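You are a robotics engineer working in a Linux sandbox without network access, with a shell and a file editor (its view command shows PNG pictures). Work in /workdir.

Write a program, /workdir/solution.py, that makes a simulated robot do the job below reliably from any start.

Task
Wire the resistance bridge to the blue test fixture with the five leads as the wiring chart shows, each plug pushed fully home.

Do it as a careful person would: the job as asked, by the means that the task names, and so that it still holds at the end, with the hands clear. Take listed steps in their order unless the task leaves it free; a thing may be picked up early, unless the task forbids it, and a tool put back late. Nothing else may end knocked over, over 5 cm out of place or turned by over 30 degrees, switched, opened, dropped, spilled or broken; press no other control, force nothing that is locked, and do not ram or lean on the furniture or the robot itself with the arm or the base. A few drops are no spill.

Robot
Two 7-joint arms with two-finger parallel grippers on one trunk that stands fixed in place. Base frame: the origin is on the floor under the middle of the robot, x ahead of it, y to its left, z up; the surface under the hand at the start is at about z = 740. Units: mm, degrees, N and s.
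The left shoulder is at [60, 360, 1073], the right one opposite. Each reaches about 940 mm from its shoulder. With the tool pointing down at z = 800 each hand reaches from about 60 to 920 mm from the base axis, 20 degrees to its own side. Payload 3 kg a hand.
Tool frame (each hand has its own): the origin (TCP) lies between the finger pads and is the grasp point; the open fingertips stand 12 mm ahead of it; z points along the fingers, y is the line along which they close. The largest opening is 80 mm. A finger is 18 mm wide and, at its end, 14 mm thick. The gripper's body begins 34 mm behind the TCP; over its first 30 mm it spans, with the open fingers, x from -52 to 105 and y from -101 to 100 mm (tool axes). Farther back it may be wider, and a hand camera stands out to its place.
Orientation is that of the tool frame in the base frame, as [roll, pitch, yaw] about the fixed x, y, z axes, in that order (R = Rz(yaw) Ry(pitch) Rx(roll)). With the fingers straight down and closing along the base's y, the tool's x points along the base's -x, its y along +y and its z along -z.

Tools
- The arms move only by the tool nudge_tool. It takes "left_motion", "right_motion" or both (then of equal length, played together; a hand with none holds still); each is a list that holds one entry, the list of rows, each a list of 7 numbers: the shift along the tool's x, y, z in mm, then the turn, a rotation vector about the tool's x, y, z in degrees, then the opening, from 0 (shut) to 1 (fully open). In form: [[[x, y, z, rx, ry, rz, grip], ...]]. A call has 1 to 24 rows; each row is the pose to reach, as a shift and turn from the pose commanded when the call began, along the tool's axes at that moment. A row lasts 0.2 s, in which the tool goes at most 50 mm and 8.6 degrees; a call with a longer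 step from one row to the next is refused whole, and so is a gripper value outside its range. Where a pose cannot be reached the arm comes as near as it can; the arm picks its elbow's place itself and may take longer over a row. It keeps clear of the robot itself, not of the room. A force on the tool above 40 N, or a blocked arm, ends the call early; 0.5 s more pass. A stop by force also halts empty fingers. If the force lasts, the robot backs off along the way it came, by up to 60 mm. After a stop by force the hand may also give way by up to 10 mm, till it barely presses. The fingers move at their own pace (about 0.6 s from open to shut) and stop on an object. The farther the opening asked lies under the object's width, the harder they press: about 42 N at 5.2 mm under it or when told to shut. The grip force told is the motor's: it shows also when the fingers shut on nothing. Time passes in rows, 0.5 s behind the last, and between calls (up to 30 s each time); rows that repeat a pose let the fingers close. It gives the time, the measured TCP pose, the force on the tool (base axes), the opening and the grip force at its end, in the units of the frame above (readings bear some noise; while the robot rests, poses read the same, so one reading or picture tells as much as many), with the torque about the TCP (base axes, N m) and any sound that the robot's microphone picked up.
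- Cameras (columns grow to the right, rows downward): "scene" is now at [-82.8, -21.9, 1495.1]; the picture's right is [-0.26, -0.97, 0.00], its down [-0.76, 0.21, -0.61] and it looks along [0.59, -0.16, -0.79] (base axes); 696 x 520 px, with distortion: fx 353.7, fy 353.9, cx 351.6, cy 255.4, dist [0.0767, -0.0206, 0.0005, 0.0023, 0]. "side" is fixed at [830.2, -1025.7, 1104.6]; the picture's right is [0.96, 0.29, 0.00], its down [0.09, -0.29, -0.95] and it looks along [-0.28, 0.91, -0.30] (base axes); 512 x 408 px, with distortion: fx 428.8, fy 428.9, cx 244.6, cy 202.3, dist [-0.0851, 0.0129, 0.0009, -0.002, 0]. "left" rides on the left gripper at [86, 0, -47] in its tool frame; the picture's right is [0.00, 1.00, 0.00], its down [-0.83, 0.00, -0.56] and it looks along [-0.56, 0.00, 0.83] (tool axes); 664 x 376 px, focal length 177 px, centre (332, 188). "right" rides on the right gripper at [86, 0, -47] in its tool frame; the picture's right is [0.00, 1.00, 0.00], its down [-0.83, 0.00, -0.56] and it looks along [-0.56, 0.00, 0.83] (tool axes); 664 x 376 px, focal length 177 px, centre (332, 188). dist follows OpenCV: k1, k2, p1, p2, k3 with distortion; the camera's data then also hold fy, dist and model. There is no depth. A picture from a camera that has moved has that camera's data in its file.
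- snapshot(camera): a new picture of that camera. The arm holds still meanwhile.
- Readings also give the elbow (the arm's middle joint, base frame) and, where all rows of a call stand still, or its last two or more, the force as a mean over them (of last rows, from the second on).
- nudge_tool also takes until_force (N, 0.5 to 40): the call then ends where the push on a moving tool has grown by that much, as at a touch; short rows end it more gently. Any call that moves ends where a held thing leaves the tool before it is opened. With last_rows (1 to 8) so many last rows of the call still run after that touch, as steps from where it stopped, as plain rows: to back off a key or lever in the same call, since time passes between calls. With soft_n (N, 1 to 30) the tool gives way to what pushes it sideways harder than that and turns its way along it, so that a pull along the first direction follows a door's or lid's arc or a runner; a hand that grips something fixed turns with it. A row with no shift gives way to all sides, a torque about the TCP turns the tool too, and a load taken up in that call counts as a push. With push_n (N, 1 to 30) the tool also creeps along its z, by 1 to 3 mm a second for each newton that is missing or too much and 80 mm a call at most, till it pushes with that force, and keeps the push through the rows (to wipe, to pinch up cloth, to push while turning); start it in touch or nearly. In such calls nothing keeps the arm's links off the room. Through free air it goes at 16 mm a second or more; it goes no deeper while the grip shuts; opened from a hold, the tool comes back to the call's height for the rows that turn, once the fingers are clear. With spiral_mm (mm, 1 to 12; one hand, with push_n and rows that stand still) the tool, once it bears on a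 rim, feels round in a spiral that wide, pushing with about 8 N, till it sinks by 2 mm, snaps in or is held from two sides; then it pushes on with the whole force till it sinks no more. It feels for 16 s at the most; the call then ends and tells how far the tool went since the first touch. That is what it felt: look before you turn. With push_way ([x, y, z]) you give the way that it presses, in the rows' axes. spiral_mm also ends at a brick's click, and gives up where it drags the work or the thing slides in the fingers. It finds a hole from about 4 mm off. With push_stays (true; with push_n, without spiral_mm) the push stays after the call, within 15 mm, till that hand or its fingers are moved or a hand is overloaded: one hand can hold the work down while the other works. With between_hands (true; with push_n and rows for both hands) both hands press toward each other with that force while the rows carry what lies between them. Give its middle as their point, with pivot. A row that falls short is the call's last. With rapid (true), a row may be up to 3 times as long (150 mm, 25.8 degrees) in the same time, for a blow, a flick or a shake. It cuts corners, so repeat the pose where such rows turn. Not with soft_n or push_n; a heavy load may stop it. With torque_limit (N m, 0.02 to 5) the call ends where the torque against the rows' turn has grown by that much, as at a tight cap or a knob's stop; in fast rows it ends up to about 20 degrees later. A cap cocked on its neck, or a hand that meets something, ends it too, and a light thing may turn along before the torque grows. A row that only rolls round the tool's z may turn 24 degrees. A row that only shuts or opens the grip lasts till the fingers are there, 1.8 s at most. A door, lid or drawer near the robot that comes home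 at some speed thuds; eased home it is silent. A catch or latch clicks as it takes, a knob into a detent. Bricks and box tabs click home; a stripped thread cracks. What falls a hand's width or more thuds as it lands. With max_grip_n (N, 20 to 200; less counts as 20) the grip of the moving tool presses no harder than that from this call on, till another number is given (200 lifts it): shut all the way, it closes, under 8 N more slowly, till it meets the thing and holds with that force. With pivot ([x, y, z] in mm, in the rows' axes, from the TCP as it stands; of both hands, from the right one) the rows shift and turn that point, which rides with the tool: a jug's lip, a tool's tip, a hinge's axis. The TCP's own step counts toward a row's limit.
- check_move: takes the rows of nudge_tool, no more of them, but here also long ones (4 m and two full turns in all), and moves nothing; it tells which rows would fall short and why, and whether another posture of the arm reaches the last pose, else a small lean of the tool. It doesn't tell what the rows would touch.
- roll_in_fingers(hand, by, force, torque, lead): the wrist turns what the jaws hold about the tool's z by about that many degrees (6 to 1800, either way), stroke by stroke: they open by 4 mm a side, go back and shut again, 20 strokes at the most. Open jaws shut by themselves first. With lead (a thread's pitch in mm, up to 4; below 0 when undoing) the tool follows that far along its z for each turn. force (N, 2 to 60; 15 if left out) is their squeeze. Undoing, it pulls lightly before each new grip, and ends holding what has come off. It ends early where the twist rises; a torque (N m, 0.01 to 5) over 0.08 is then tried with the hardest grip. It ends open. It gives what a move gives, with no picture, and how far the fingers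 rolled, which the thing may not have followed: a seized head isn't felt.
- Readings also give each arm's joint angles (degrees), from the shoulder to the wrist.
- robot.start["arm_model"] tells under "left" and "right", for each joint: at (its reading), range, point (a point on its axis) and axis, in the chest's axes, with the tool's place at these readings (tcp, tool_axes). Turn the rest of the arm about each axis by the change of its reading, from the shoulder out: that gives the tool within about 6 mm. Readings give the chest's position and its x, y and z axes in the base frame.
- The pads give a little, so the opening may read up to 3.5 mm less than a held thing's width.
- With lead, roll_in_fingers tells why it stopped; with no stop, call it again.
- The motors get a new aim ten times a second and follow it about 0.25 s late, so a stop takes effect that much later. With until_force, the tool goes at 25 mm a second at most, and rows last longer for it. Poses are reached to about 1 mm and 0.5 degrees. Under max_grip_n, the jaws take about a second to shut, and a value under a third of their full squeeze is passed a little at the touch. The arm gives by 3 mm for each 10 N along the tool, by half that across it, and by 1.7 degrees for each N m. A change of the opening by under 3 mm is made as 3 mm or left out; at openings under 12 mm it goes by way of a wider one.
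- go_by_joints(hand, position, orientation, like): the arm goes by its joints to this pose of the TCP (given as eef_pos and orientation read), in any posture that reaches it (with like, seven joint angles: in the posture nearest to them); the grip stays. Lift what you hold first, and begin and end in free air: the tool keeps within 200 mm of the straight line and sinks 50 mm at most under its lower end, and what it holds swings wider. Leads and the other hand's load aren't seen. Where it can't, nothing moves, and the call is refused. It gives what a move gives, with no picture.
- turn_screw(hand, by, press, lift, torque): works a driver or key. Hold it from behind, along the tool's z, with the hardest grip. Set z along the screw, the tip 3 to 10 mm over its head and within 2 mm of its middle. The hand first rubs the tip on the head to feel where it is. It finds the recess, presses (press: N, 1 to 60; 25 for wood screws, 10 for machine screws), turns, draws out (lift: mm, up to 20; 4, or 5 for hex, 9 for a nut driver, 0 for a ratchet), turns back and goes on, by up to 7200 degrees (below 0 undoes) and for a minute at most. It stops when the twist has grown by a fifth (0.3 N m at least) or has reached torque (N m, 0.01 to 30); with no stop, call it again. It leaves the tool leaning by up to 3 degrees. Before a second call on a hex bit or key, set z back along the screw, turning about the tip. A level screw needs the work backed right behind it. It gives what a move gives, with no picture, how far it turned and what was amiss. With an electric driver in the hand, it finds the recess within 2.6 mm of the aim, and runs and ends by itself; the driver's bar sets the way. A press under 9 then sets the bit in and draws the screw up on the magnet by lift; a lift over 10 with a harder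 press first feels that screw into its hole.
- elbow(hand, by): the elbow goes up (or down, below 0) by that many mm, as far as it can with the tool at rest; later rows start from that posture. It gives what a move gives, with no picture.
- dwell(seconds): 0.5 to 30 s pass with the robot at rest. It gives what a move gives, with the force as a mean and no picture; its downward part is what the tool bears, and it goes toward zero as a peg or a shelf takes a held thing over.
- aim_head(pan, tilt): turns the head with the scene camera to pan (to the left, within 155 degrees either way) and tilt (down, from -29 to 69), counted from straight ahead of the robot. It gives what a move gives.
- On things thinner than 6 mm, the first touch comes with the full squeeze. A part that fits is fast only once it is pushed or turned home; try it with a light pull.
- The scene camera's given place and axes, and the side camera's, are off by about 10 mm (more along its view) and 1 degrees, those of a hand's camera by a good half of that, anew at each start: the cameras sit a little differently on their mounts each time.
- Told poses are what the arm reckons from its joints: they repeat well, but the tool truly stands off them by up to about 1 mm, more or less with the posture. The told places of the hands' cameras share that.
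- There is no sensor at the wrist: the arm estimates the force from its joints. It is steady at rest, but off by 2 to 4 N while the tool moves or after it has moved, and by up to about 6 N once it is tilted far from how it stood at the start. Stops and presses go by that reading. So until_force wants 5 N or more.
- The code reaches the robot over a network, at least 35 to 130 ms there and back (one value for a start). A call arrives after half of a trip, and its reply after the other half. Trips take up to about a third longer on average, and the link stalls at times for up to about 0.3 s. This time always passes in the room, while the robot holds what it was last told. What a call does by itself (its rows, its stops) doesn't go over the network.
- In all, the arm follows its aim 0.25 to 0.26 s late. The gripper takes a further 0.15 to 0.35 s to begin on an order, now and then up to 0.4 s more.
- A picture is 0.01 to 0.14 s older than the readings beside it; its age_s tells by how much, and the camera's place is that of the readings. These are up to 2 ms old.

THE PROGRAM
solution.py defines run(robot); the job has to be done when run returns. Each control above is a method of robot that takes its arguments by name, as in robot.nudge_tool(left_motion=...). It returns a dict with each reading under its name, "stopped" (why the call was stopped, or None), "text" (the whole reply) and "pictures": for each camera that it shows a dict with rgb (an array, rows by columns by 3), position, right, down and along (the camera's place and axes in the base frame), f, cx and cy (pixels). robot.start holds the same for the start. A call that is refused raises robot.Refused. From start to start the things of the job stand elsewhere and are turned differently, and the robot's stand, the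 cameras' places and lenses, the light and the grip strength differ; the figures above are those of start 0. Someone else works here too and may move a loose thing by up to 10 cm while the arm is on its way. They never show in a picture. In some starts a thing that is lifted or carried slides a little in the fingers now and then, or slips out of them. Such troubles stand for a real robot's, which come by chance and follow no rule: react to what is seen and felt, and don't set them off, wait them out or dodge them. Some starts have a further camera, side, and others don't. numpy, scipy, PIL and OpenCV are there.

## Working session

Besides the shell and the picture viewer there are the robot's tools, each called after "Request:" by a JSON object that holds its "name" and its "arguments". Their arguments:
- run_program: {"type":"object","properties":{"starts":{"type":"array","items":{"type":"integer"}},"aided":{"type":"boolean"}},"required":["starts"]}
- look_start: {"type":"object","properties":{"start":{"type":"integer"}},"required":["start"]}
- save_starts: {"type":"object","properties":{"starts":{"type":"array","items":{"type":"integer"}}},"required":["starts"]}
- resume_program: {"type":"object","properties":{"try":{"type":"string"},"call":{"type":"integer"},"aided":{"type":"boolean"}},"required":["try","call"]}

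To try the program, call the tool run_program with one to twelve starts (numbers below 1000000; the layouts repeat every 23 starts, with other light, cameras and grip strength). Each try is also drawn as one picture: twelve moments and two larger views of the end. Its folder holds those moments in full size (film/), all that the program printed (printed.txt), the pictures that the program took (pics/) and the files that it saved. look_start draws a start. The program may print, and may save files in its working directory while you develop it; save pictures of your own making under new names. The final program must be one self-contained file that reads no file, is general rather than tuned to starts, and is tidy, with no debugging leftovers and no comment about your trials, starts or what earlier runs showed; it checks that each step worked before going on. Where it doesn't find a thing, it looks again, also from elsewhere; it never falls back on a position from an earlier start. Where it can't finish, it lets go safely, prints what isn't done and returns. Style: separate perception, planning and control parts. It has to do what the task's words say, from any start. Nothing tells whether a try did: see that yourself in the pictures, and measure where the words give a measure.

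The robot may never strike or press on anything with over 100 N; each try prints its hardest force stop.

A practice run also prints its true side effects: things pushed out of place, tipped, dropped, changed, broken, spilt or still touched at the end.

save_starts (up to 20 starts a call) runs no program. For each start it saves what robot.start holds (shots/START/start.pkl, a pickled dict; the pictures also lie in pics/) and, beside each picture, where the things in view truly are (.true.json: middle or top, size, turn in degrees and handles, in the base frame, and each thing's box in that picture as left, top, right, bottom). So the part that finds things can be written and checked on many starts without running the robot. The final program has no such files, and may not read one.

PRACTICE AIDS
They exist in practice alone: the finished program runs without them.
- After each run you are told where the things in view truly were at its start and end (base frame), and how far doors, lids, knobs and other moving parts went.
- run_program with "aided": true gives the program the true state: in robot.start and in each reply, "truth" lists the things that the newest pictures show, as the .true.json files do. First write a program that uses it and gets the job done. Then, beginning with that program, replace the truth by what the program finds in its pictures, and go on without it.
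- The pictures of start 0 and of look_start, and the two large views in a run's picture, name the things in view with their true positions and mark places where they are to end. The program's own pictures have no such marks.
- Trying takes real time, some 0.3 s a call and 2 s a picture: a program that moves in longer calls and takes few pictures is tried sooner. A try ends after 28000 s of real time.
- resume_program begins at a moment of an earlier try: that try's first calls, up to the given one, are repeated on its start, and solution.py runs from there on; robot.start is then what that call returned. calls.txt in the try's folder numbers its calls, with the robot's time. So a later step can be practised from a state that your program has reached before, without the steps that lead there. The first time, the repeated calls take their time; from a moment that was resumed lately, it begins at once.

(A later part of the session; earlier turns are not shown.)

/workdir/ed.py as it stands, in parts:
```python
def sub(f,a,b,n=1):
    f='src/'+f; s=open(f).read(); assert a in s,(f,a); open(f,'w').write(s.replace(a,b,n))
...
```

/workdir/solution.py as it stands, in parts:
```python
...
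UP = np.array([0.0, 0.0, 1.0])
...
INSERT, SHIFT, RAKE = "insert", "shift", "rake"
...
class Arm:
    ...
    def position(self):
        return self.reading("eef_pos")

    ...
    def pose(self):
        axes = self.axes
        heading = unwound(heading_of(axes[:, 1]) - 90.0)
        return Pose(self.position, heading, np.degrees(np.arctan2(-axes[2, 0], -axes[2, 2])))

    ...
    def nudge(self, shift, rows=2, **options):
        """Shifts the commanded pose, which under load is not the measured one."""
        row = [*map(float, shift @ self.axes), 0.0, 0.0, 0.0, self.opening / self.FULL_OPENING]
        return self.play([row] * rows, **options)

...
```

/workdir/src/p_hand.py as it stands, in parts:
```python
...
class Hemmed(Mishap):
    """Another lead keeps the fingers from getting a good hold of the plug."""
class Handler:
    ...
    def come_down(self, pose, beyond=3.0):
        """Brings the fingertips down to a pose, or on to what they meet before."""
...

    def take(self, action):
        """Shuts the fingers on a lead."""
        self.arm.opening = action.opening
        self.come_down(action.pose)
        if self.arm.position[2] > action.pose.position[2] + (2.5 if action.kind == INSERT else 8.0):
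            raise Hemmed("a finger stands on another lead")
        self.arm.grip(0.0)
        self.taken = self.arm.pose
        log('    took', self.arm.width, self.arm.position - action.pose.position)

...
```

```bash
cd /workdir && cat > /tmp/p1.py <<'E'
from ed import *
sub('p_hand.py','''    def take(self, action):
        """Shuts the fingers on a lead."""
        self.arm.opening = action.opening
        self.come_down(action.pose)
        if self.arm.position[2] > action.pose.position[2] + (2.5 if action.kind == INSERT else 8.0):
            raise Hemmed("a finger stands on another lead")
''','''    def begin(self, action):
        """Brings the fingers down for an action, and backs off if they come to stand on something."""
        self.arm.opening = action.opening
        self.come_down(action.pose)
        if self.arm.position[2] > action.pose.position[2] + (2.5 if action.kind == INSERT else 8.0):
            self.arm.nudge(4 * UP)
            raise Hemmed("the fingers stop short of the table")

    def take(self, action):
        """Shuts the fingers on a lead."""
        self.begin(action)
''')
sub('p_hand.py','''        self.arm.opening = action.opening
        self.come_down(action.pose)
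        if self.arm.position[2] > action.pose.position[2] + 8.0:
            raise Hemmed("the hand stands on another lead")
''','''        self.begin(action)
''')
E
PYTHONPATH=. python /tmp/p1.py && python final.py && python -c "import solution" && cp solution.py final_043.py && rm -rf src_043 && cp -r src src_043 && grep -n "open(\|pickle\|truth" solution.py
```

```text
2040 lines
```

Request:
{"name": "run_program", "arguments": {"starts": [257,258,259,260,261,262,263,264,265,266,267,316]}}

```text
start 257: the program ran to its end; ended at 1077 s after 641 calls; force stops 0; side effects: none; picture: runs/043_start257/film.png
truly, at the start (base frame, mm): blue test lead middle [498.0, -159.0, 742.0]; blue banana plug middle [313.0, 18.0, 746.0], turned 46.0 degrees; blue banana plug middle [684.0, -336.0, 746.0], turned 46.0 degrees; red test lead middle [528.0, -144.0, 742.0]; red banana plug middle [343.0, 35.0, 746.0], turned 46.0 degrees; red banana plug middle [712.0, -321.0, 746.0], turned 46.0 degrees; black test lead middle [529.0, -76.0, 742.0]; black banana plug middle [341.0, 98.0, 746.0], turned 47.0 degrees; black banana plug middle [718.0, -250.0, 746.0], turned 47.0 degrees; yellow test lead middle [594.0, -70.0, 742.0]; yellow banana plug middle [415.0, 113.0, 746.0], turned 44.0 degrees; yellow banana plug middle [774.0, -254.0, 746.0], turned 44.0 degrees; green test lead middle [633.0, -62.0, 742.0]; green banana plug middle [454.0, 122.0, 746.0], turned 44.0 degrees; green banana plug middle [811.0, -246.0, 746.0], turned 44.0 degrees; resistance bridge middle [608.0, 153.0, 792.0], turned -45.0 degrees
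truly, at the end (base frame, mm): blue test lead middle [537.0, -74.0, 762.0]; blue banana plug middle [576.0, 61.0, 780.0], turned -45.0 degrees; blue banana plug middle [717.0, -87.0, 780.0], turned 127.0 degrees; red test lead middle [508.0, -40.0, 763.0]; red banana plug middle [487.0, 150.0, 780.0], turned -45.0 degrees; red banana plug middle [693.0, -53.0, 780.0], turned 127.0 degrees; black test lead middle [576.0, -130.0, 757.0]; black banana plug middle [606.0, 31.0, 780.0], turned -45.0 degrees; black banana plug middle [742.0, -120.0, 780.0], turned 127.0 degrees; yellow test lead middle [509.0, -48.0, 759.0]; yellow banana plug middle [516.0, 120.0, 780.0], turned 136.0 degrees; yellow banana plug middle [667.0, -20.0, 780.0], turned 127.0 degrees; green test lead middle [572.0, -100.0, 757.0]; green banana plug middle [546.0, 91.0, 780.0], turned -45.0 degrees; green banana plug middle [767.0, -155.0, 780.0], turned 127.0 degrees; resistance bridge middle [608.0, 153.0, 792.0], turned -45.0 degrees

start 258: the program ran to its end; ended at 1059 s after 668 calls; force stops 1, the hardest at 40 N; side effects: none; picture: runs/043_start258/film.png
truly, at the start (base frame, mm): blue test lead middle [585.0, -184.0, 742.0]; blue banana plug middle [397.0, -9.0, 746.0], turned 47.0 degrees; blue banana plug middle [773.0, -358.0, 746.0], turned 47.0 degrees; red test lead middle [631.0, -157.0, 742.0]; red banana plug middle [442.0, 16.0, 746.0], turned 47.0 degrees; red banana plug middle [820.0, -330.0, 746.0], turned 47.0 degrees; black test lead middle [584.0, -72.0, 742.0]; black banana plug middle [400.0, 107.0, 746.0], turned 46.0 degrees; black banana plug middle [767.0, -251.0, 746.0], turned 46.0 degrees; yellow test lead middle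 [619.0, -27.0, 743.0]; yellow banana plug middle [428.0, 143.0, 746.0], turned 47.0 degrees; yellow banana plug middle [831.0, -166.0, 747.0], turned 70.0 degrees; green test lead middle [697.0, -71.0, 742.0]; green banana plug middle [538.0, 130.0, 746.0], turned 38.0 degrees; green banana plug middle [857.0, -272.0, 746.0], turned 42.0 degrees; resistance bridge middle [679.0, 153.0, 792.0], turned -45.0 degrees
truly, at the end (base frame, mm): blue test lead middle [602.0, -72.0, 761.0]; blue banana plug middle [647.0, 62.0, 780.0], turned -45.0 degrees; blue banana plug middle [778.0, -85.0, 780.0], turned 126.0 degrees; red test lead middle [571.0, -37.0, 762.0]; red banana plug middle [558.0, 151.0, 780.0], turned -45.0 degrees; red banana plug middle [753.0, -51.0, 780.0], turned 126.0 degrees; black test lead middle [633.0, -117.0, 756.0]; black banana plug middle [677.0, 33.0, 780.0], turned -45.0 degrees; black banana plug middle [802.0, -119.0, 780.0], turned 126.0 degrees; yellow test lead middle [568.0, -41.0, 757.0]; yellow banana plug middle [588.0, 121.0, 780.0], turned -45.0 degrees; yellow banana plug middle [729.0, -17.0, 780.0], turned 126.0 degrees; green test lead middle [636.0, -99.0, 756.0]; green banana plug middle [618.0, 92.0, 780.0], turned -45.0 degrees; green banana plug middle [826.0, -153.0, 780.0], turned 126.0 degrees; test fixture middle [849.0, -34.0, 785.0], turned -54.0 degrees

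start 259: the program ran to its end; ended at 1536 s after 980 calls; force stops 0; side effects: none; picture: runs/043_start259/film.png
truly, at the start (base frame, mm): blue test lead middle [492.0, -82.0, 742.0]; blue banana plug middle [296.0, 84.0, 746.0], turned 50.0 degrees; blue banana plug middle [687.0, -248.0, 746.0], turned 50.0 degrees; red test lead middle [524.0, -42.0, 742.0]; red banana plug middle [343.0, 140.0, 746.0], turned 45.0 degrees; red banana plug middle [705.0, -223.0, 746.0], turned 45.0 degrees; black test lead middle [619.0, -52.0, 743.0]; black banana plug middle [421.0, 111.0, 746.0], turned 51.0 degrees; black banana plug middle [820.0, -211.0, 746.0], turned 50.0 degrees; yellow test lead middle [571.0, 14.0, 742.0]; yellow banana plug middle [396.0, 193.0, 746.0], turned 59.0 degrees; yellow banana plug middle [713.0, -198.0, 746.0], turned 39.0 degrees; green test lead middle [594.0, 54.0, 742.0]; green banana plug middle [421.0, 243.0, 746.0], turned 43.0 degrees; green banana plug middle [768.0, -135.0, 746.0], turned 43.0 degrees; resistance bridge middle [608.0, 223.0, 792.0], turned -45.0 degrees
truly, at the end (base frame, mm): blue test lead middle [583.0, -32.0, 756.0]; blue banana plug middle [576.0, 132.0, 780.0], turned -45.0 degrees; blue banana plug middle [716.0, -17.0, 780.0], turned 136.0 degrees; red test lead middle [530.0, 20.0, 763.0]; red banana plug middle [488.0, 221.0, 780.0], turned -44.0 degrees; red banana plug middle [686.0, 12.0, 780.0], turned 135.0 degrees; black test lead middle [615.0, -81.0, 756.0]; black banana plug middle [606.0, 102.0, 780.0], turned -45.0 degrees; black banana plug middle [746.0, -47.0, 780.0], turned 135.0 degrees; yellow test lead middle [541.0, 9.0, 763.0]; yellow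 banana plug middle [516.0, 191.0, 780.0], turned -45.0 degrees; yellow banana plug middle [657.0, 42.0, 780.0], turned 135.0 degrees; green test lead middle [576.0, -23.0, 763.0]; green banana plug middle [546.0, 162.0, 780.0], turned -45.0 degrees; green banana plug middle [775.0, -77.0, 780.0], turned 136.0 degrees; test fixture middle [778.0, 44.0, 785.0], turned -45.0 degrees
Setback with the green lead to socket 3 of the bridge: the plug didn't go home
Setback with the yellow lead to socket 2 of the bridge: another plug is between the fingers
Setback with the black lead to socket 4 of the fixture: no single plug is between the fingers
Setback with the red lead to socket 1 of the bridge: the fingers stop short of the table
Setback with the green lead to socket 5 of the fixture: the fingers stop short of the table
Setback with the green lead to socket 5 of the fixture: the fingers stop short of the table

start 260: the program ran to its end; ended at 1444 s after 877 calls; force stops 0; side effects: none; picture: runs/043_start260/film.png
truly, at the start (base frame, mm): blue test lead middle [516.0, -267.0, 742.0]; blue banana plug middle [339.0, -81.0, 746.0], turned 44.0 degrees; blue banana plug middle [692.0, -454.0, 746.0], turned 44.0 degrees; red test lead middle [586.0, -228.0, 743.0]; red banana plug middle [389.0, -65.0, 746.0], turned 51.0 degrees; red banana plug middle [786.0, -387.0, 746.0], turned 49.0 degrees; black test lead middle [511.0, -151.0, 742.0]; black banana plug middle [327.0, 24.0, 746.0], turned 46.0 degrees; black banana plug middle [643.0, -361.0, 746.0], turned 14.0 degrees; yellow test lead middle [567.0, -136.0, 742.0]; yellow banana plug middle [377.0, 37.0, 746.0], turned 48.0 degrees; yellow banana plug middle [757.0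, -308.0, 746.0], turned 48.0 degrees; green test lead middle [614.0, -98.0, 742.0]; green banana plug middle [430.0, 80.0, 746.0], turned 46.0 degrees; green banana plug middle [797.0, -277.0, 746.0], turned 46.0 degrees; resistance bridge middle [608.0, 82.0, 792.0], turned -45.0 degrees
truly, at the end (base frame, mm): blue test lead middle [545.0, -159.0, 762.0]; blue banana plug middle [588.0, 2.0, 780.0], turned -46.0 degrees; blue banana plug middle [707.0, -159.0, 780.0], turned 135.0 degrees; red test lead middle [506.0, -102.0, 761.0]; red banana plug middle [500.0, 93.0, 780.0], turned -46.0 degrees; red banana plug middle [678.0, -128.0, 780.0], turned 135.0 degrees; black test lead middle [573.0, -184.0, 757.0]; black banana plug middle [617.0, -28.0, 780.0], turned -46.0 degrees; black banana plug middle [737.0, -188.0, 780.0], turned 135.0 degrees; yellow test lead middle [507.0, -115.0, 757.0]; yellow banana plug middle [530.0, 63.0, 780.0], turned 135.0 degrees; yellow banana plug middle [649.0, -98.0, 780.0], turned 135.0 degrees; green test lead middle [582.0, -162.0, 756.0]; green banana plug middle [559.0, 32.0, 780.0], turned -46.0 degrees; green banana plug middle [767.0, -218.0, 780.0], turned 135.0 degrees; test fixture middle [770.0, -97.0, 785.0], turned -45.0 degrees
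Setback with the blue lead to socket 4 of the bridge: no single plug is between the fingers
Setback with the blue lead to socket 4 of the bridge: the plug didn't go home
Setback with the green lead to socket 3 of the bridge: the plug didn't go home
Setback with the red lead to socket 1 of the bridge: the plug didn't go home

start 261: the program ran to its end; ended at 2034 s after 1253 calls; force stops 0; side effects: none; picture: runs/043_start261/film.png
truly, at the start (base frame, mm): blue test lead middle [588.0, -228.0, 742.0]; blue banana plug middle [402.0, -51.0, 746.0], turned 46.0 degrees; blue banana plug middle [773.0, -406.0, 746.0], turned 46.0 degrees; red test lead middle [590.0, -166.0, 742.0]; red banana plug middle [408.0, 15.0, 746.0], turned 45.0 degrees; red banana plug middle [772.0, -347.0, 746.0], turned 45.0 degrees; black test lead middle [688.0, -233.0, 745.0]; black banana plug middle [514.0, -55.0, 746.0], turned 35.0 degrees; black banana plug middle [905.0, -364.0, 746.0], turned 59.0 degrees; yellow test lead middle [612.0, -143.0, 742.0]; yellow banana plug middle [434.0, 41.0, 746.0], turned 47.0 degrees; yellow banana plug middle [794.0, -322.0, 746.0], turned 54.0 degrees; green test lead middle [678.0, -106.0, 742.0]; green banana plug middle [503.0, 81.0, 746.0], turned 43.0 degrees; green banana plug middle [853.0, -293.0, 746.0], turned 43.0 degrees; resistance bridge middle [679.0, 82.0, 792.0], turned -45.0 degrees
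truly, at the end (base frame, mm): blue test lead middle [608.0, -156.0, 758.0]; blue banana plug middle [649.0, -5.0, 780.0], turned -46.0 degrees; blue banana plug middle [778.0, -169.0, 780.0], turned 136.0 degrees; red test lead middle [576.0, -111.0, 756.0]; red banana plug middle [561.0, 85.0, 780.0], turned -46.0 degrees; red banana plug middle [748.0, -139.0, 780.0], turned 136.0 degrees; black test lead middle [655.0, -209.0, 755.0]; black banana plug middle [678.0, -36.0, 780.0], turned -46.0 degrees; black banana plug middle [809.0, -198.0, 780.0], turned 136.0 degrees; yellow test lead middle [559.0, -104.0, 754.0]; yellow banana plug middle [590.0, 55.0, 780.0], turned -46.0 degrees; yellow banana plug middle [719.0, -110.0, 780.0], turned 135.0 degrees; green test lead middle [652.0, -166.0, 761.0]; green banana plug middle [619.0, 24.0, 780.0], turned -46.0 degrees; green banana plug middle [839.0, -227.0, 780.0], turned 136.0 degrees; test fixture middle [839.0, -107.0, 785.0], turned -44.0 degrees
Setback with the black lead to socket 5 of the bridge: the fingers stop short of the table
Setback with the yellow lead to socket 1 of the fixture: the fingers stop short of the table
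Setback with the yellow lead to socket 1 of the fixture: the fingers stop short of the table
Setback with the yellow lead to socket 1 of the fixture: the fingers stop short of the table
Setback with the blue lead to socket 3 of the fixture: the fingers stop short of the table
Setback with the yellow lead to socket 2 of the bridge: the fingers stop short of the table
Setback with the yellow lead to socket 2 of the bridge: the lead is caught, or has slipped
Setback with the yellow lead to socket 2 of the bridge: the lead is caught, or has slipped
Setback with the yellow lead to socket 2 of the bridge: the lead is caught, or has slipped
Setback with the yellow lead to socket 2 of the bridge: the plug didn't go home

start 262: the program ran to its end; ended at 1253 s after 787 calls; force stops 0; side effects: none; picture: runs/043_start262/film.png
truly, at the start (base frame, mm): blue test lead middle [565.0, -228.0, 742.0]; blue banana plug middle [380.0, -50.0, 746.0], turned 46.0 degrees; blue banana plug middle [750.0, -406.0, 746.0], turned 46.0 degrees; red test lead middle [570.0, -166.0, 742.0]; red banana plug middle [394.0, 21.0, 746.0], turned 43.0 degrees; red banana plug middle [746.0, -352.0, 746.0], turned 43.0 degrees; black test lead middle [712.0, -186.0, 742.0]; black banana plug middle [599.0, 42.0, 746.0], turned 28.0 degrees; black banana plug middle [846.0, -402.0, 746.0], turned 30.0 degrees; yellow test lead middle [609.0, -125.0, 743.0]; yellow banana plug middle [424.0, 52.0, 746.0], turned 47.0 degrees; yellow banana plug middle [798.0, -298.0, 747.0], turned 51.0 degrees; green test lead middle [657.0, -86.0, 743.0]; green banana plug middle [481.0, 98.0, 747.0], turned 41.0 degrees; green banana plug middle [825.0, -278.0, 747.0],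 turned 34.0 degrees; resistance bridge middle [679.0, 82.0, 792.0], turned -45.0 degrees
truly, at the end (base frame, mm): blue test lead middle [601.0, -144.0, 759.0]; blue banana plug middle [654.0, -5.0, 780.0], turned -44.0 degrees; blue banana plug middle [774.0, -163.0, 780.0], turned 127.0 degrees; red test lead middle [578.0, -114.0, 762.0]; red banana plug middle [564.0, 82.0, 780.0], turned -43.0 degrees; red banana plug middle [749.0, -129.0, 780.0], turned 127.0 degrees; black test lead middle [646.0, -195.0, 755.0]; black banana plug middle [685.0, -34.0, 780.0], turned -44.0 degrees; black banana plug middle [798.0, -198.0, 780.0], turned 127.0 degrees; yellow test lead middle [576.0, -119.0, 757.0]; yellow banana plug middle [594.0, 53.0, 780.0], turned -44.0 degrees; yellow banana plug middle [724.0, -96.0, 780.0], turned 127.0 degrees; green test lead middle [647.0, -179.0, 759.0]; green banana plug middle [624.0, 24.0, 780.0], turned 136.0 degrees; green banana plug middle [825.0, -230.0, 780.0], turned -51.0 degrees; test fixture middle [844.0, -111.0, 785.0], turned -53.0 degrees
Setback with the black lead to socket 5 of the bridge: the plug didn't go home
Setback with the yellow lead to socket 1 of the fixture: there is no way to take it just now

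start 263: the program ran to its end; ended at 1367 s after 852 calls; force stops 0; side effects: none; picture: runs/043_start263/film.png
truly, at the start (base frame, mm): blue test lead middle [557.0, -288.0, 742.0]; blue banana plug middle [377.0, -106.0, 746.0], turned 45.0 degrees; blue banana plug middle [738.0, -470.0, 746.0], turned 45.0 degrees; red test lead middle [658.0, -244.0, 743.0]; red banana plug middle [444.0, -109.0, 747.0], turned 73.0 degrees; red banana plug middle [856.0, -407.0, 746.0], turned 53.0 degrees; black test lead middle [587.0, -214.0, 742.0]; black banana plug middle [419.0, -24.0, 746.0], turned 48.0 degrees; black banana plug middle [774.0, -386.0, 746.0], turned 50.0 degrees; yellow test lead middle [608.0, -161.0, 742.0]; yellow banana plug middle [428.0, 21.0, 746.0], turned 44.0 degrees; yellow banana plug middle [806.0, -321.0, 746.0], turned 61.0 degrees; green test lead middle [693.0, -150.0, 742.0]; green banana plug middle [505.0, 25.0, 746.0], turned 47.0 degrees; green banana plug middle [880.0, -324.0, 746.0], turned 47.0 degrees; resistance bridge middle [643.0, 47.0, 792.0], turned -45.0 degrees
truly, at the end (base frame, mm): blue test lead middle [577.0, -203.0, 760.0]; blue banana plug middle [611.0, -42.0, 780.0], turned -46.0 degrees; blue banana plug middle [743.0, -200.0, 780.0], turned 135.0 degrees; red test lead middle [542.0, -151.0, 760.0]; red banana plug middle [523.0, 48.0, 780.0], turned -45.0 degrees; red banana plug middle [713.0, -171.0, 780.0], turned 134.0 degrees; black test lead middle [607.0, -228.0, 757.0]; black banana plug middle [640.0, -72.0, 780.0], turned -46.0 degrees; black banana plug middle [773.0, -230.0, 780.0], turned 135.0 degrees; yellow test lead middle [520.0, -143.0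, 756.0]; yellow banana plug middle [552.0, 18.0, 780.0], turned -46.0 degrees; yellow banana plug middle [683.0, -141.0, 780.0], turned 135.0 degrees; green test lead middle [610.0, -202.0, 757.0]; green banana plug middle [582.0, -12.0, 780.0], turned -46.0 degrees; green banana plug middle [802.0, -260.0, 780.0], turned 134.0 degrees; test fixture middle [805.0, -139.0, 785.0], turned -45.0 degrees
Setback with the green lead to socket 3 of the bridge: the plug didn't go home
Setback with the black lead to socket 4 of the fixture: the fingers stop short of the table

start 264: the program ran to its end; ended at 1175 s after 702 calls; force stops 0; side effects: none; picture: runs/043_start264/film.png
truly, at the start (base frame, mm): blue test lead middle [554.0, -144.0, 742.0]; blue banana plug middle [386.0, 50.0, 746.0], turned 41.0 degrees; blue banana plug middle [722.0, -338.0, 746.0], turned 41.0 degrees; red test lead middle [592.0, -104.0, 742.0]; red banana plug middle [413.0, 80.0, 746.0], turned 44.0 degrees; red banana plug middle [771.0, -287.0, 746.0], turned 44.0 degrees; black test lead middle [595.0, -54.0, 742.0]; black banana plug middle [415.0, 128.0, 746.0], turned 45.0 degrees; black banana plug middle [775.0, -237.0, 746.0], turned 45.0 degrees; yellow test lead middle [634.0, -40.0, 742.0]; yellow banana plug middle [452.0, 140.0, 746.0], turned 45.0 degrees; yellow banana plug middle [817.0, -220.0, 746.0], turned 45.0 degrees; green test lead middle [671.0, -19.0, 742.0]; green banana plug middle [490.0, 163.0, 746.0], turned 45.0 degrees; green banana plug middle [850.0, -202.0, 746.0], turned 45.0 degrees; resistance bridge middle [679.0, 153.0, 792.0], turned -45.0 degrees
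truly, at the end (base frame, mm): blue test lead middle [619.0, -78.0, 762.0]; blue banana plug middle [653.0, 62.0, 780.0], turned -43.0 degrees; blue banana plug middle [800.0, -94.0, 780.0], turned 126.0 degrees; red test lead middle [589.0, -43.0, 763.0]; red banana plug middle [561.0, 148.0, 780.0], turned -43.0 degrees; red banana plug middle [777.0, -59.0, 780.0], turned 125.0 degrees; black test lead middle [654.0, -129.0, 760.0]; black banana plug middle [684.0, 34.0, 780.0], turned -43.0 degrees; black banana plug middle [825.0, -128.0, 780.0], turned 126.0 degrees; yellow test lead middle [581.0, -44.0, 756.0]; yellow banana plug middle [592.0, 120.0, 780.0], turned -43.0 degrees; yellow banana plug middle [751.0, -26.0, 780.0], turned 126.0 degrees; green test lead middle [655.0, -101.0, 756.0]; green banana plug middle [622.0, 91.0, 780.0], turned -43.0 degrees; green banana plug middle [849.0, -163.0, 780.0], turned 127.0 degrees; resistance bridge middle [682.0, 155.0, 792.0], turned -43.0 degrees

start 265: the program ran to its end; ended at 1284 s after 780 calls; force stops 0; side effects: none; picture: runs/043_start265/film.png
truly, at the start (base frame, mm): blue test lead middle [516.0, -168.0, 742.0]; blue banana plug middle [333.0, 12.0, 746.0], turned 46.0 degrees; blue banana plug middle [699.0, -348.0, 746.0], turned 46.0 degrees; red test lead middle [524.0, -112.0, 742.0]; red banana plug middle [343.0, 69.0, 746.0], turned 45.0 degrees; red banana plug middle [705.0, -294.0, 746.0], turned 45.0 degrees; black test lead middle [592.0, -125.0, 742.0]; black banana plug middle [414.0, 59.0, 746.0], turned 44.0 degrees; black banana plug middle [771.0, -309.0, 746.0], turned 44.0 degrees; yellow test lead middle [560.0, -54.0, 742.0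]; yellow banana plug middle [379.0, 127.0, 746.0], turned 45.0 degrees; yellow banana plug middle [741.0, -236.0, 746.0], turned 45.0 degrees; green test lead middle [637.0, -20.0, 742.0]; green banana plug middle [437.0, 140.0, 746.0], turned 51.0 degrees; green banana plug middle [837.0, -181.0, 746.0], turned 51.0 degrees; resistance bridge middle [608.0, 153.0, 792.0], turned -45.0 degrees
truly, at the end (base frame, mm): blue test lead middle [562.0, -70.0, 763.0]; blue banana plug middle [586.0, 64.0, 780.0], turned -43.0 degrees; blue banana plug middle [743.0, -60.0, 780.0], turned 135.0 degrees; red test lead middle [530.0, -36.0, 763.0]; red banana plug middle [492.0, 149.0, 780.0], turned -42.0 degrees; red banana plug middle [713.0, -30.0, 780.0], turned 135.0 degrees; black test lead middle [607.0, -121.0, 755.0]; black banana plug middle [617.0, 36.0, 780.0], turned -42.0 degrees; black banana plug middle [773.0, -89.0, 780.0], turned 135.0 degrees; yellow test lead middle [551.0, -53.0, 759.0]; yellow banana plug middle [524.0, 121.0, 780.0], turned -43.0 degrees; yellow banana plug middle [684.0, 0.0, 780.0], turned 135.0 degrees; green test lead middle [597.0, -85.0, 761.0]; green banana plug middle [555.0, 93.0, 780.0], turned -42.0 degrees; green banana plug middle [802.0, -119.0, 780.0], turned 135.0 degrees; resistance bridge middle [614.0, 157.0, 792.0], turned -42.0 degrees
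Setback with the black lead to socket 5 of the bridge: no single plug is between the fingers
Setback with the yellow lead to socket 1 of the fixture: the plug didn't go home

start 266: the program ran to its end; ended at 2682 s after 1606 calls; force stops 0; side effects: none; picture: runs/043_start266/film.png
truly, at the start (base frame, mm): blue test lead middle [485.0, -138.0, 742.0]; blue banana plug middle [309.0, 49.0, 746.0], turned 43.0 degrees; blue banana plug middle [661.0, -324.0, 746.0], turned 43.0 degrees; red test lead middle [518.0, -111.0, 742.0]; red banana plug middle [340.0, 74.0, 746.0], turned 44.0 degrees; red banana plug middle [696.0, -295.0, 746.0], turned 44.0 degrees; black test lead middle [554.0, -93.0, 742.0]; black banana plug middle [377.0, 93.0, 746.0], turned 44.0 degrees; black banana plug middle [732.0, -278.0, 746.0], turned 44.0 degrees; yellow test lead middle [578.0, -59.0, 742.0]; yellow banana plug middle [396.0, 123.0, 746.0], turned 45.0 degrees; yellow banana plug middle [759.0, -240.0, 746.0], turned 45.0 degrees; green test lead middle [671.0, -21.0, 742.0]; green banana plug middle [472.0, 141.0, 746.0], turned 51.0 degrees; green banana plug middle [869.0, -184.0, 746.0], turned 51.0 degrees; resistance bridge middle [608.0, 153.0, 792.0], turned -45.0 degrees
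truly, at the end (base frame, mm): blue test lead middle [583.0, -103.0, 755.0]; blue banana plug middle [591.0, 63.0, 780.0], turned -40.0 degrees; blue banana plug middle [742.0, -76.0, 780.0], turned 131.0 degrees; red test lead middle [524.0, -38.0, 759.0]; red banana plug middle [495.0, 144.0, 780.0], turned -40.0 degrees; red banana plug middle [714.0, -45.0, 780.0], turned 130.0 degrees; black test lead middle [626.0, -98.0, 760.0]; black banana plug middle [624.0, 36.0, 780.0], turned -40.0 degrees; black banana plug middle [769.0, -108.0, 780.0], turned 131.0 degrees; yellow test lead middle [511.0, -22.0, 754.0]; yellow banana plug middle [528.0, 118.0, 780.0], turned -40.0 degrees; yellow banana plug middle [687.0, -13.0, 780.0], turned 131.0 degrees; green test lead middle [610.0, -94.0, 759.0]; green banana plug middle [559.0, 90.0, 780.0], turned -40.0 degrees; green banana plug middle [796.0, -140.0, 780.0], turned -49.0 degrees; resistance bridge middle [616.0, 157.0, 792.0], turned -40.0 degrees
Setback with the green lead to socket 3 of the bridge: the lead is caught, or has slipped
Setback with the green lead to socket 3 of the bridge: the lead is caught, or has slipped
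Setback with the black lead to socket 5 of the bridge: there is no way to take it just now
Setback with the black lead to socket 5 of the bridge: there is no way to take it just now
Setback with the black lead to socket 5 of the bridge: the pin didn't find the socket
Setback with the yellow lead to socket 1 of the fixture: the fingers shut on nothing
Setback with the yellow lead to socket 1 of the fixture: the plug didn't go home
Setback with the yellow lead to socket 1 of the fixture: the plug didn't go home
Setback with the black lead to socket 5 of the bridge: the lead is caught
Setback with the black lead to socket 5 of the bridge: the fingers stop short of the table
Setback with the black lead to socket 4 of the fixture: there is no way to take it just now
Setback with the black lead to socket 4 of the fixture: there is no way to take it just now
Setback with the black lead to socket 5 of the bridge: the fingers stop short of the table
Setback with the black lead to socket 4 of the fixture: there is no way to take it just now
Setback with the black lead to socket 5 of the bridge: no single plug is between the fingers
Setback with the black lead to socket 5 of the bridge: the fingers shut on nothing
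Setback with the black lead to socket 4 of the fixture: no single plug is between the fingers

start 267: the program ran to its end; ended at 1296 s after 792 calls; force stops 0; side effects: none; picture: runs/043_start267/film.png
truly, at the start (base frame, mm): blue test lead middle [633.0, -318.0, 743.0]; blue banana plug middle [415.0, -194.0, 746.0], turned 75.0 degrees; blue banana plug middle [826.0, -487.0, 746.0], turned 47.0 degrees; red test lead middle [559.0, -273.0, 742.0]; red banana plug middle [395.0, -76.0, 746.0], turned 42.0 degrees; red banana plug middle [724.0, -470.0, 746.0], turned 40.0 degrees; black test lead middle [658.0, -274.0, 742.0]; black banana plug middle [472.0, -97.0, 746.0], turned 46.0 degrees; black banana plug middle [843.0, -451.0, 746.0], turned 46.0 degrees; yellow test lead middle [616.0, -187.0, 742.0]; yellow banana plug middle [441.0, 1.0, 746.0], turned 43.0 degrees; yellow banana plug middle [791.0, -375.0, 746.0], turned 43.0 degrees; green test lead middle [660.0, -148.0, 742.0]; green banana plug middle [470.0, 24.0, 746.0], turned 48.0 degrees; green banana plug middle [850.0, -321.0, 746.0], turned 48.0 degrees; resistance bridge middle [679.0, 11.0, 792.0], turned -45.0 degrees
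truly, at the end (base frame, mm): blue test lead middle [629.0, -244.0, 758.0]; blue banana plug middle [647.0, -80.0, 780.0], turned -45.0 degrees; blue banana plug middle [802.0, -234.0, 780.0], turned 130.0 degrees; red test lead middle [587.0, -181.0, 760.0]; red banana plug middle [558.0, 9.0, 780.0], turned -45.0 degrees; red banana plug middle [775.0, -202.0, 780.0], turned 130.0 degrees; black test lead middle [652.0, -267.0, 757.0]; black banana plug middle [677.0, -109.0, 780.0], turned -45.0 degrees; black banana plug middle [828.0, -267.0, 780.0], turned 130.0 degrees; yellow test lead middle [576.0, -185.0, 756.0]; yellow banana plug middle [587.0, -21.0, 780.0], turned -45.0 degrees; yellow banana plug middle [748.0, -170.0, 780.0], turned 130.0 degrees; green test lead middle [663.0, -243.0, 768.0]; green banana plug middle [617.0, -51.0, 780.0], turned -45.0 degrees; green banana plug middle [855.0, -299.0, 780.0], turned -51.0 degrees; resistance bridge middle [679.0, 11.0, 792.0], turned -45.0 degrees
Setback with the green lead to socket 3 of the bridge: the lead is caught, or has slipped
Setback with the green lead to socket 5 of the fixture: the way down is blocked
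Setback with the green lead to socket 5 of the fixture: the way down is blocked
Setback with the green lead to socket 5 of the fixture: the way down is blocked

start 316: the program ran to its end; ended at 2308 s after 1656 calls; force stops 0; side effects: none; picture: runs/043_start316/film.png
truly, at the start (base frame, mm): blue test lead middle [590.0, -299.0, 744.0]; blue banana plug middle [402.0, -142.0, 746.0], turned 29.0 degrees; blue banana plug middle [799.0, -436.0, 746.0], turned 43.0 degrees; red test lead middle [556.0, -251.0, 742.0]; red banana plug middle [379.0, -65.0, 746.0], turned 41.0 degrees; red banana plug middle [726.0, -442.0, 746.0], turned 43.0 degrees; black test lead middle [563.0, -191.0, 742.0]; black banana plug middle [381.0, -9.0, 746.0], turned 45.0 degrees; black banana plug middle [745.0, -371.0, 746.0], turned 46.0 degrees; yellow test lead middle [582.0, -147.0, 742.0]; yellow banana plug middle [391.0, 25.0, 746.0], turned 48.0 degrees; yellow banana plug middle [772.0, -318.0, 746.0], turned 48.0 degrees; green test lead middle [662.0, -71.0, 742.0]; green banana plug middle [509.0, 135.0, 747.0], turned 37.0 degrees; green banana plug middle [814.0, -277.0, 746.0], turned 37.0 degrees; resistance bridge middle [643.0, 47.0, 792.0], turned -45.0 degrees
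truly, at the end (base frame, mm): blue test lead middle [682.0, -183.0, 756.0]; blue banana plug middle [645.0, -18.0, 780.0], turned -46.0 degrees; blue banana plug middle [856.0, -153.0, 780.0], turned 160.0 degrees; red test lead middle [634.0, -116.0, 766.0]; red banana plug middle [558.0, 73.0, 780.0], turned -47.0 degrees; red banana plug middle [817.0, -139.0, 780.0], turned 160.0 degrees; black test lead middle [721.0, -207.0, 756.0]; black banana plug middle [674.0, -49.0, 780.0], turned -46.0 degrees; black banana plug middle [895.0, -168.0, 780.0], turned 160.0 degrees; yellow test lead middle [613.0, -133.0, 755.0]; yellow banana plug middle [588.0, 43.0, 780.0], turned -46.0 degrees; yellow banana plug middle [778.0, -124.0, 780.0], turned 160.0 degrees; green test lead middle [737.0, -127.0, 773.0]; green banana plug middle [616.0, 12.0, 780.0], turned -46.0 degrees; green banana plug middle [959.0, -188.0, 752.0], turned 178.0 degrees; resistance bridge middle [680.0, 73.0, 792.0], turned -46.0 degrees
Setback with the black lead to socket 5 of the bridge: the plug didn't go home
Setback with the black lead to socket 4 of the fixture: the plug didn't go home
Setback with the black lead to socket 4 of the fixture: the plug didn't go home
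Setback with the black lead to socket 4 of the fixture: the plug didn't go home
Setback with the black lead to socket 4 of the fixture: the plug didn't go home
Setback with the black lead to socket 4 of the fixture: the plug didn't go home
Setback with the black lead to socket 4 of the fixture: the plug didn't go home
Setback with the black lead to socket 4 of the fixture: the plug didn't go home
Setback with the black lead to socket 4 of the fixture: the plug didn't go home
Setback with the black lead to socket 4 of the fixture: the plug didn't go home
Setback with the black lead to socket 4 of the fixture: the plug didn't go home
Setback with the black lead to socket 4 of the fixture: the plug didn't go home
Setback with the black lead to socket 4 of the fixture: the plug didn't go home
Setback with the black lead to socket 4 of the fixture: the plug didn't go home
Setback with the black lead to socket 4 of the fixture: the plug didn't go home
Setback with the green lead to socket 5 of the fixture: there is no way to take it just now
Setback with the green lead to socket 5 of the fixture: there is no way to take it just now
Setback with the green lead to socket 5 of the fixture: there is no way to take it just now
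Setback with the green lead to socket 5 of the fixture: there is no way to take it just now
Setback with the green lead to socket 5 of the fixture: there is no way to take it just now
Setback with the green lead to socket 5 of the fixture: there is no way to take it just now
Setback with the green lead to socket 5 of the fixture: there is no way to take it just now
Setback with the green lead to socket 5 of the fixture: there is no way to take it just now
Setback with the green lead to socket 5 of the fixture: there is no way to take it just now
Setback with the green lead to socket 5 of the fixture: there is no way to take it just now
Setback with the green lead to socket 5 of the fixture: there is no way to take it just now
Setback with the green lead to socket 5 of the fixture: there is no way to take it just now
Setback with the green lead to socket 5 of the fixture: there is no way to take it just now
Not done: the black lead to socket 4 of the fixture
Not done: the green lead to socket 5 of the fixture
```

```bash
cd /workdir && python t52.py 043_start316 | cut -c1-700; grep -c . runs/043_start316/calls.txt; grep -n -i "snap[^s]" runs/043_start316/calls.txt | head -3; sed -n 1,3p runs/043_start316/calls.txt
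```

```text
[(0, '030'), (1, '085'), (2, '119'), (3, '186'), (4, '218'), (5, '247'), (6, '282'), (7, '335'), (8, '432'), (9, '479'), (10, '533'), (11, '593'), (12, '625'), (13, '683'), (14, '1431'), (15, '1474'), (16, '1493'), (17, '1513'), (18, '1532'), (19, '1551'), (20, '1570'), (21, '1589'), (22, '1609'), (23, '1628'), (24, '1647'), (25, '1666'), (26, '1685'), (27, '1705')]
1656
1 2.8 s nudge_tool
2 5.4 s nudge_tool
3 8.0 s go_by_joints
```

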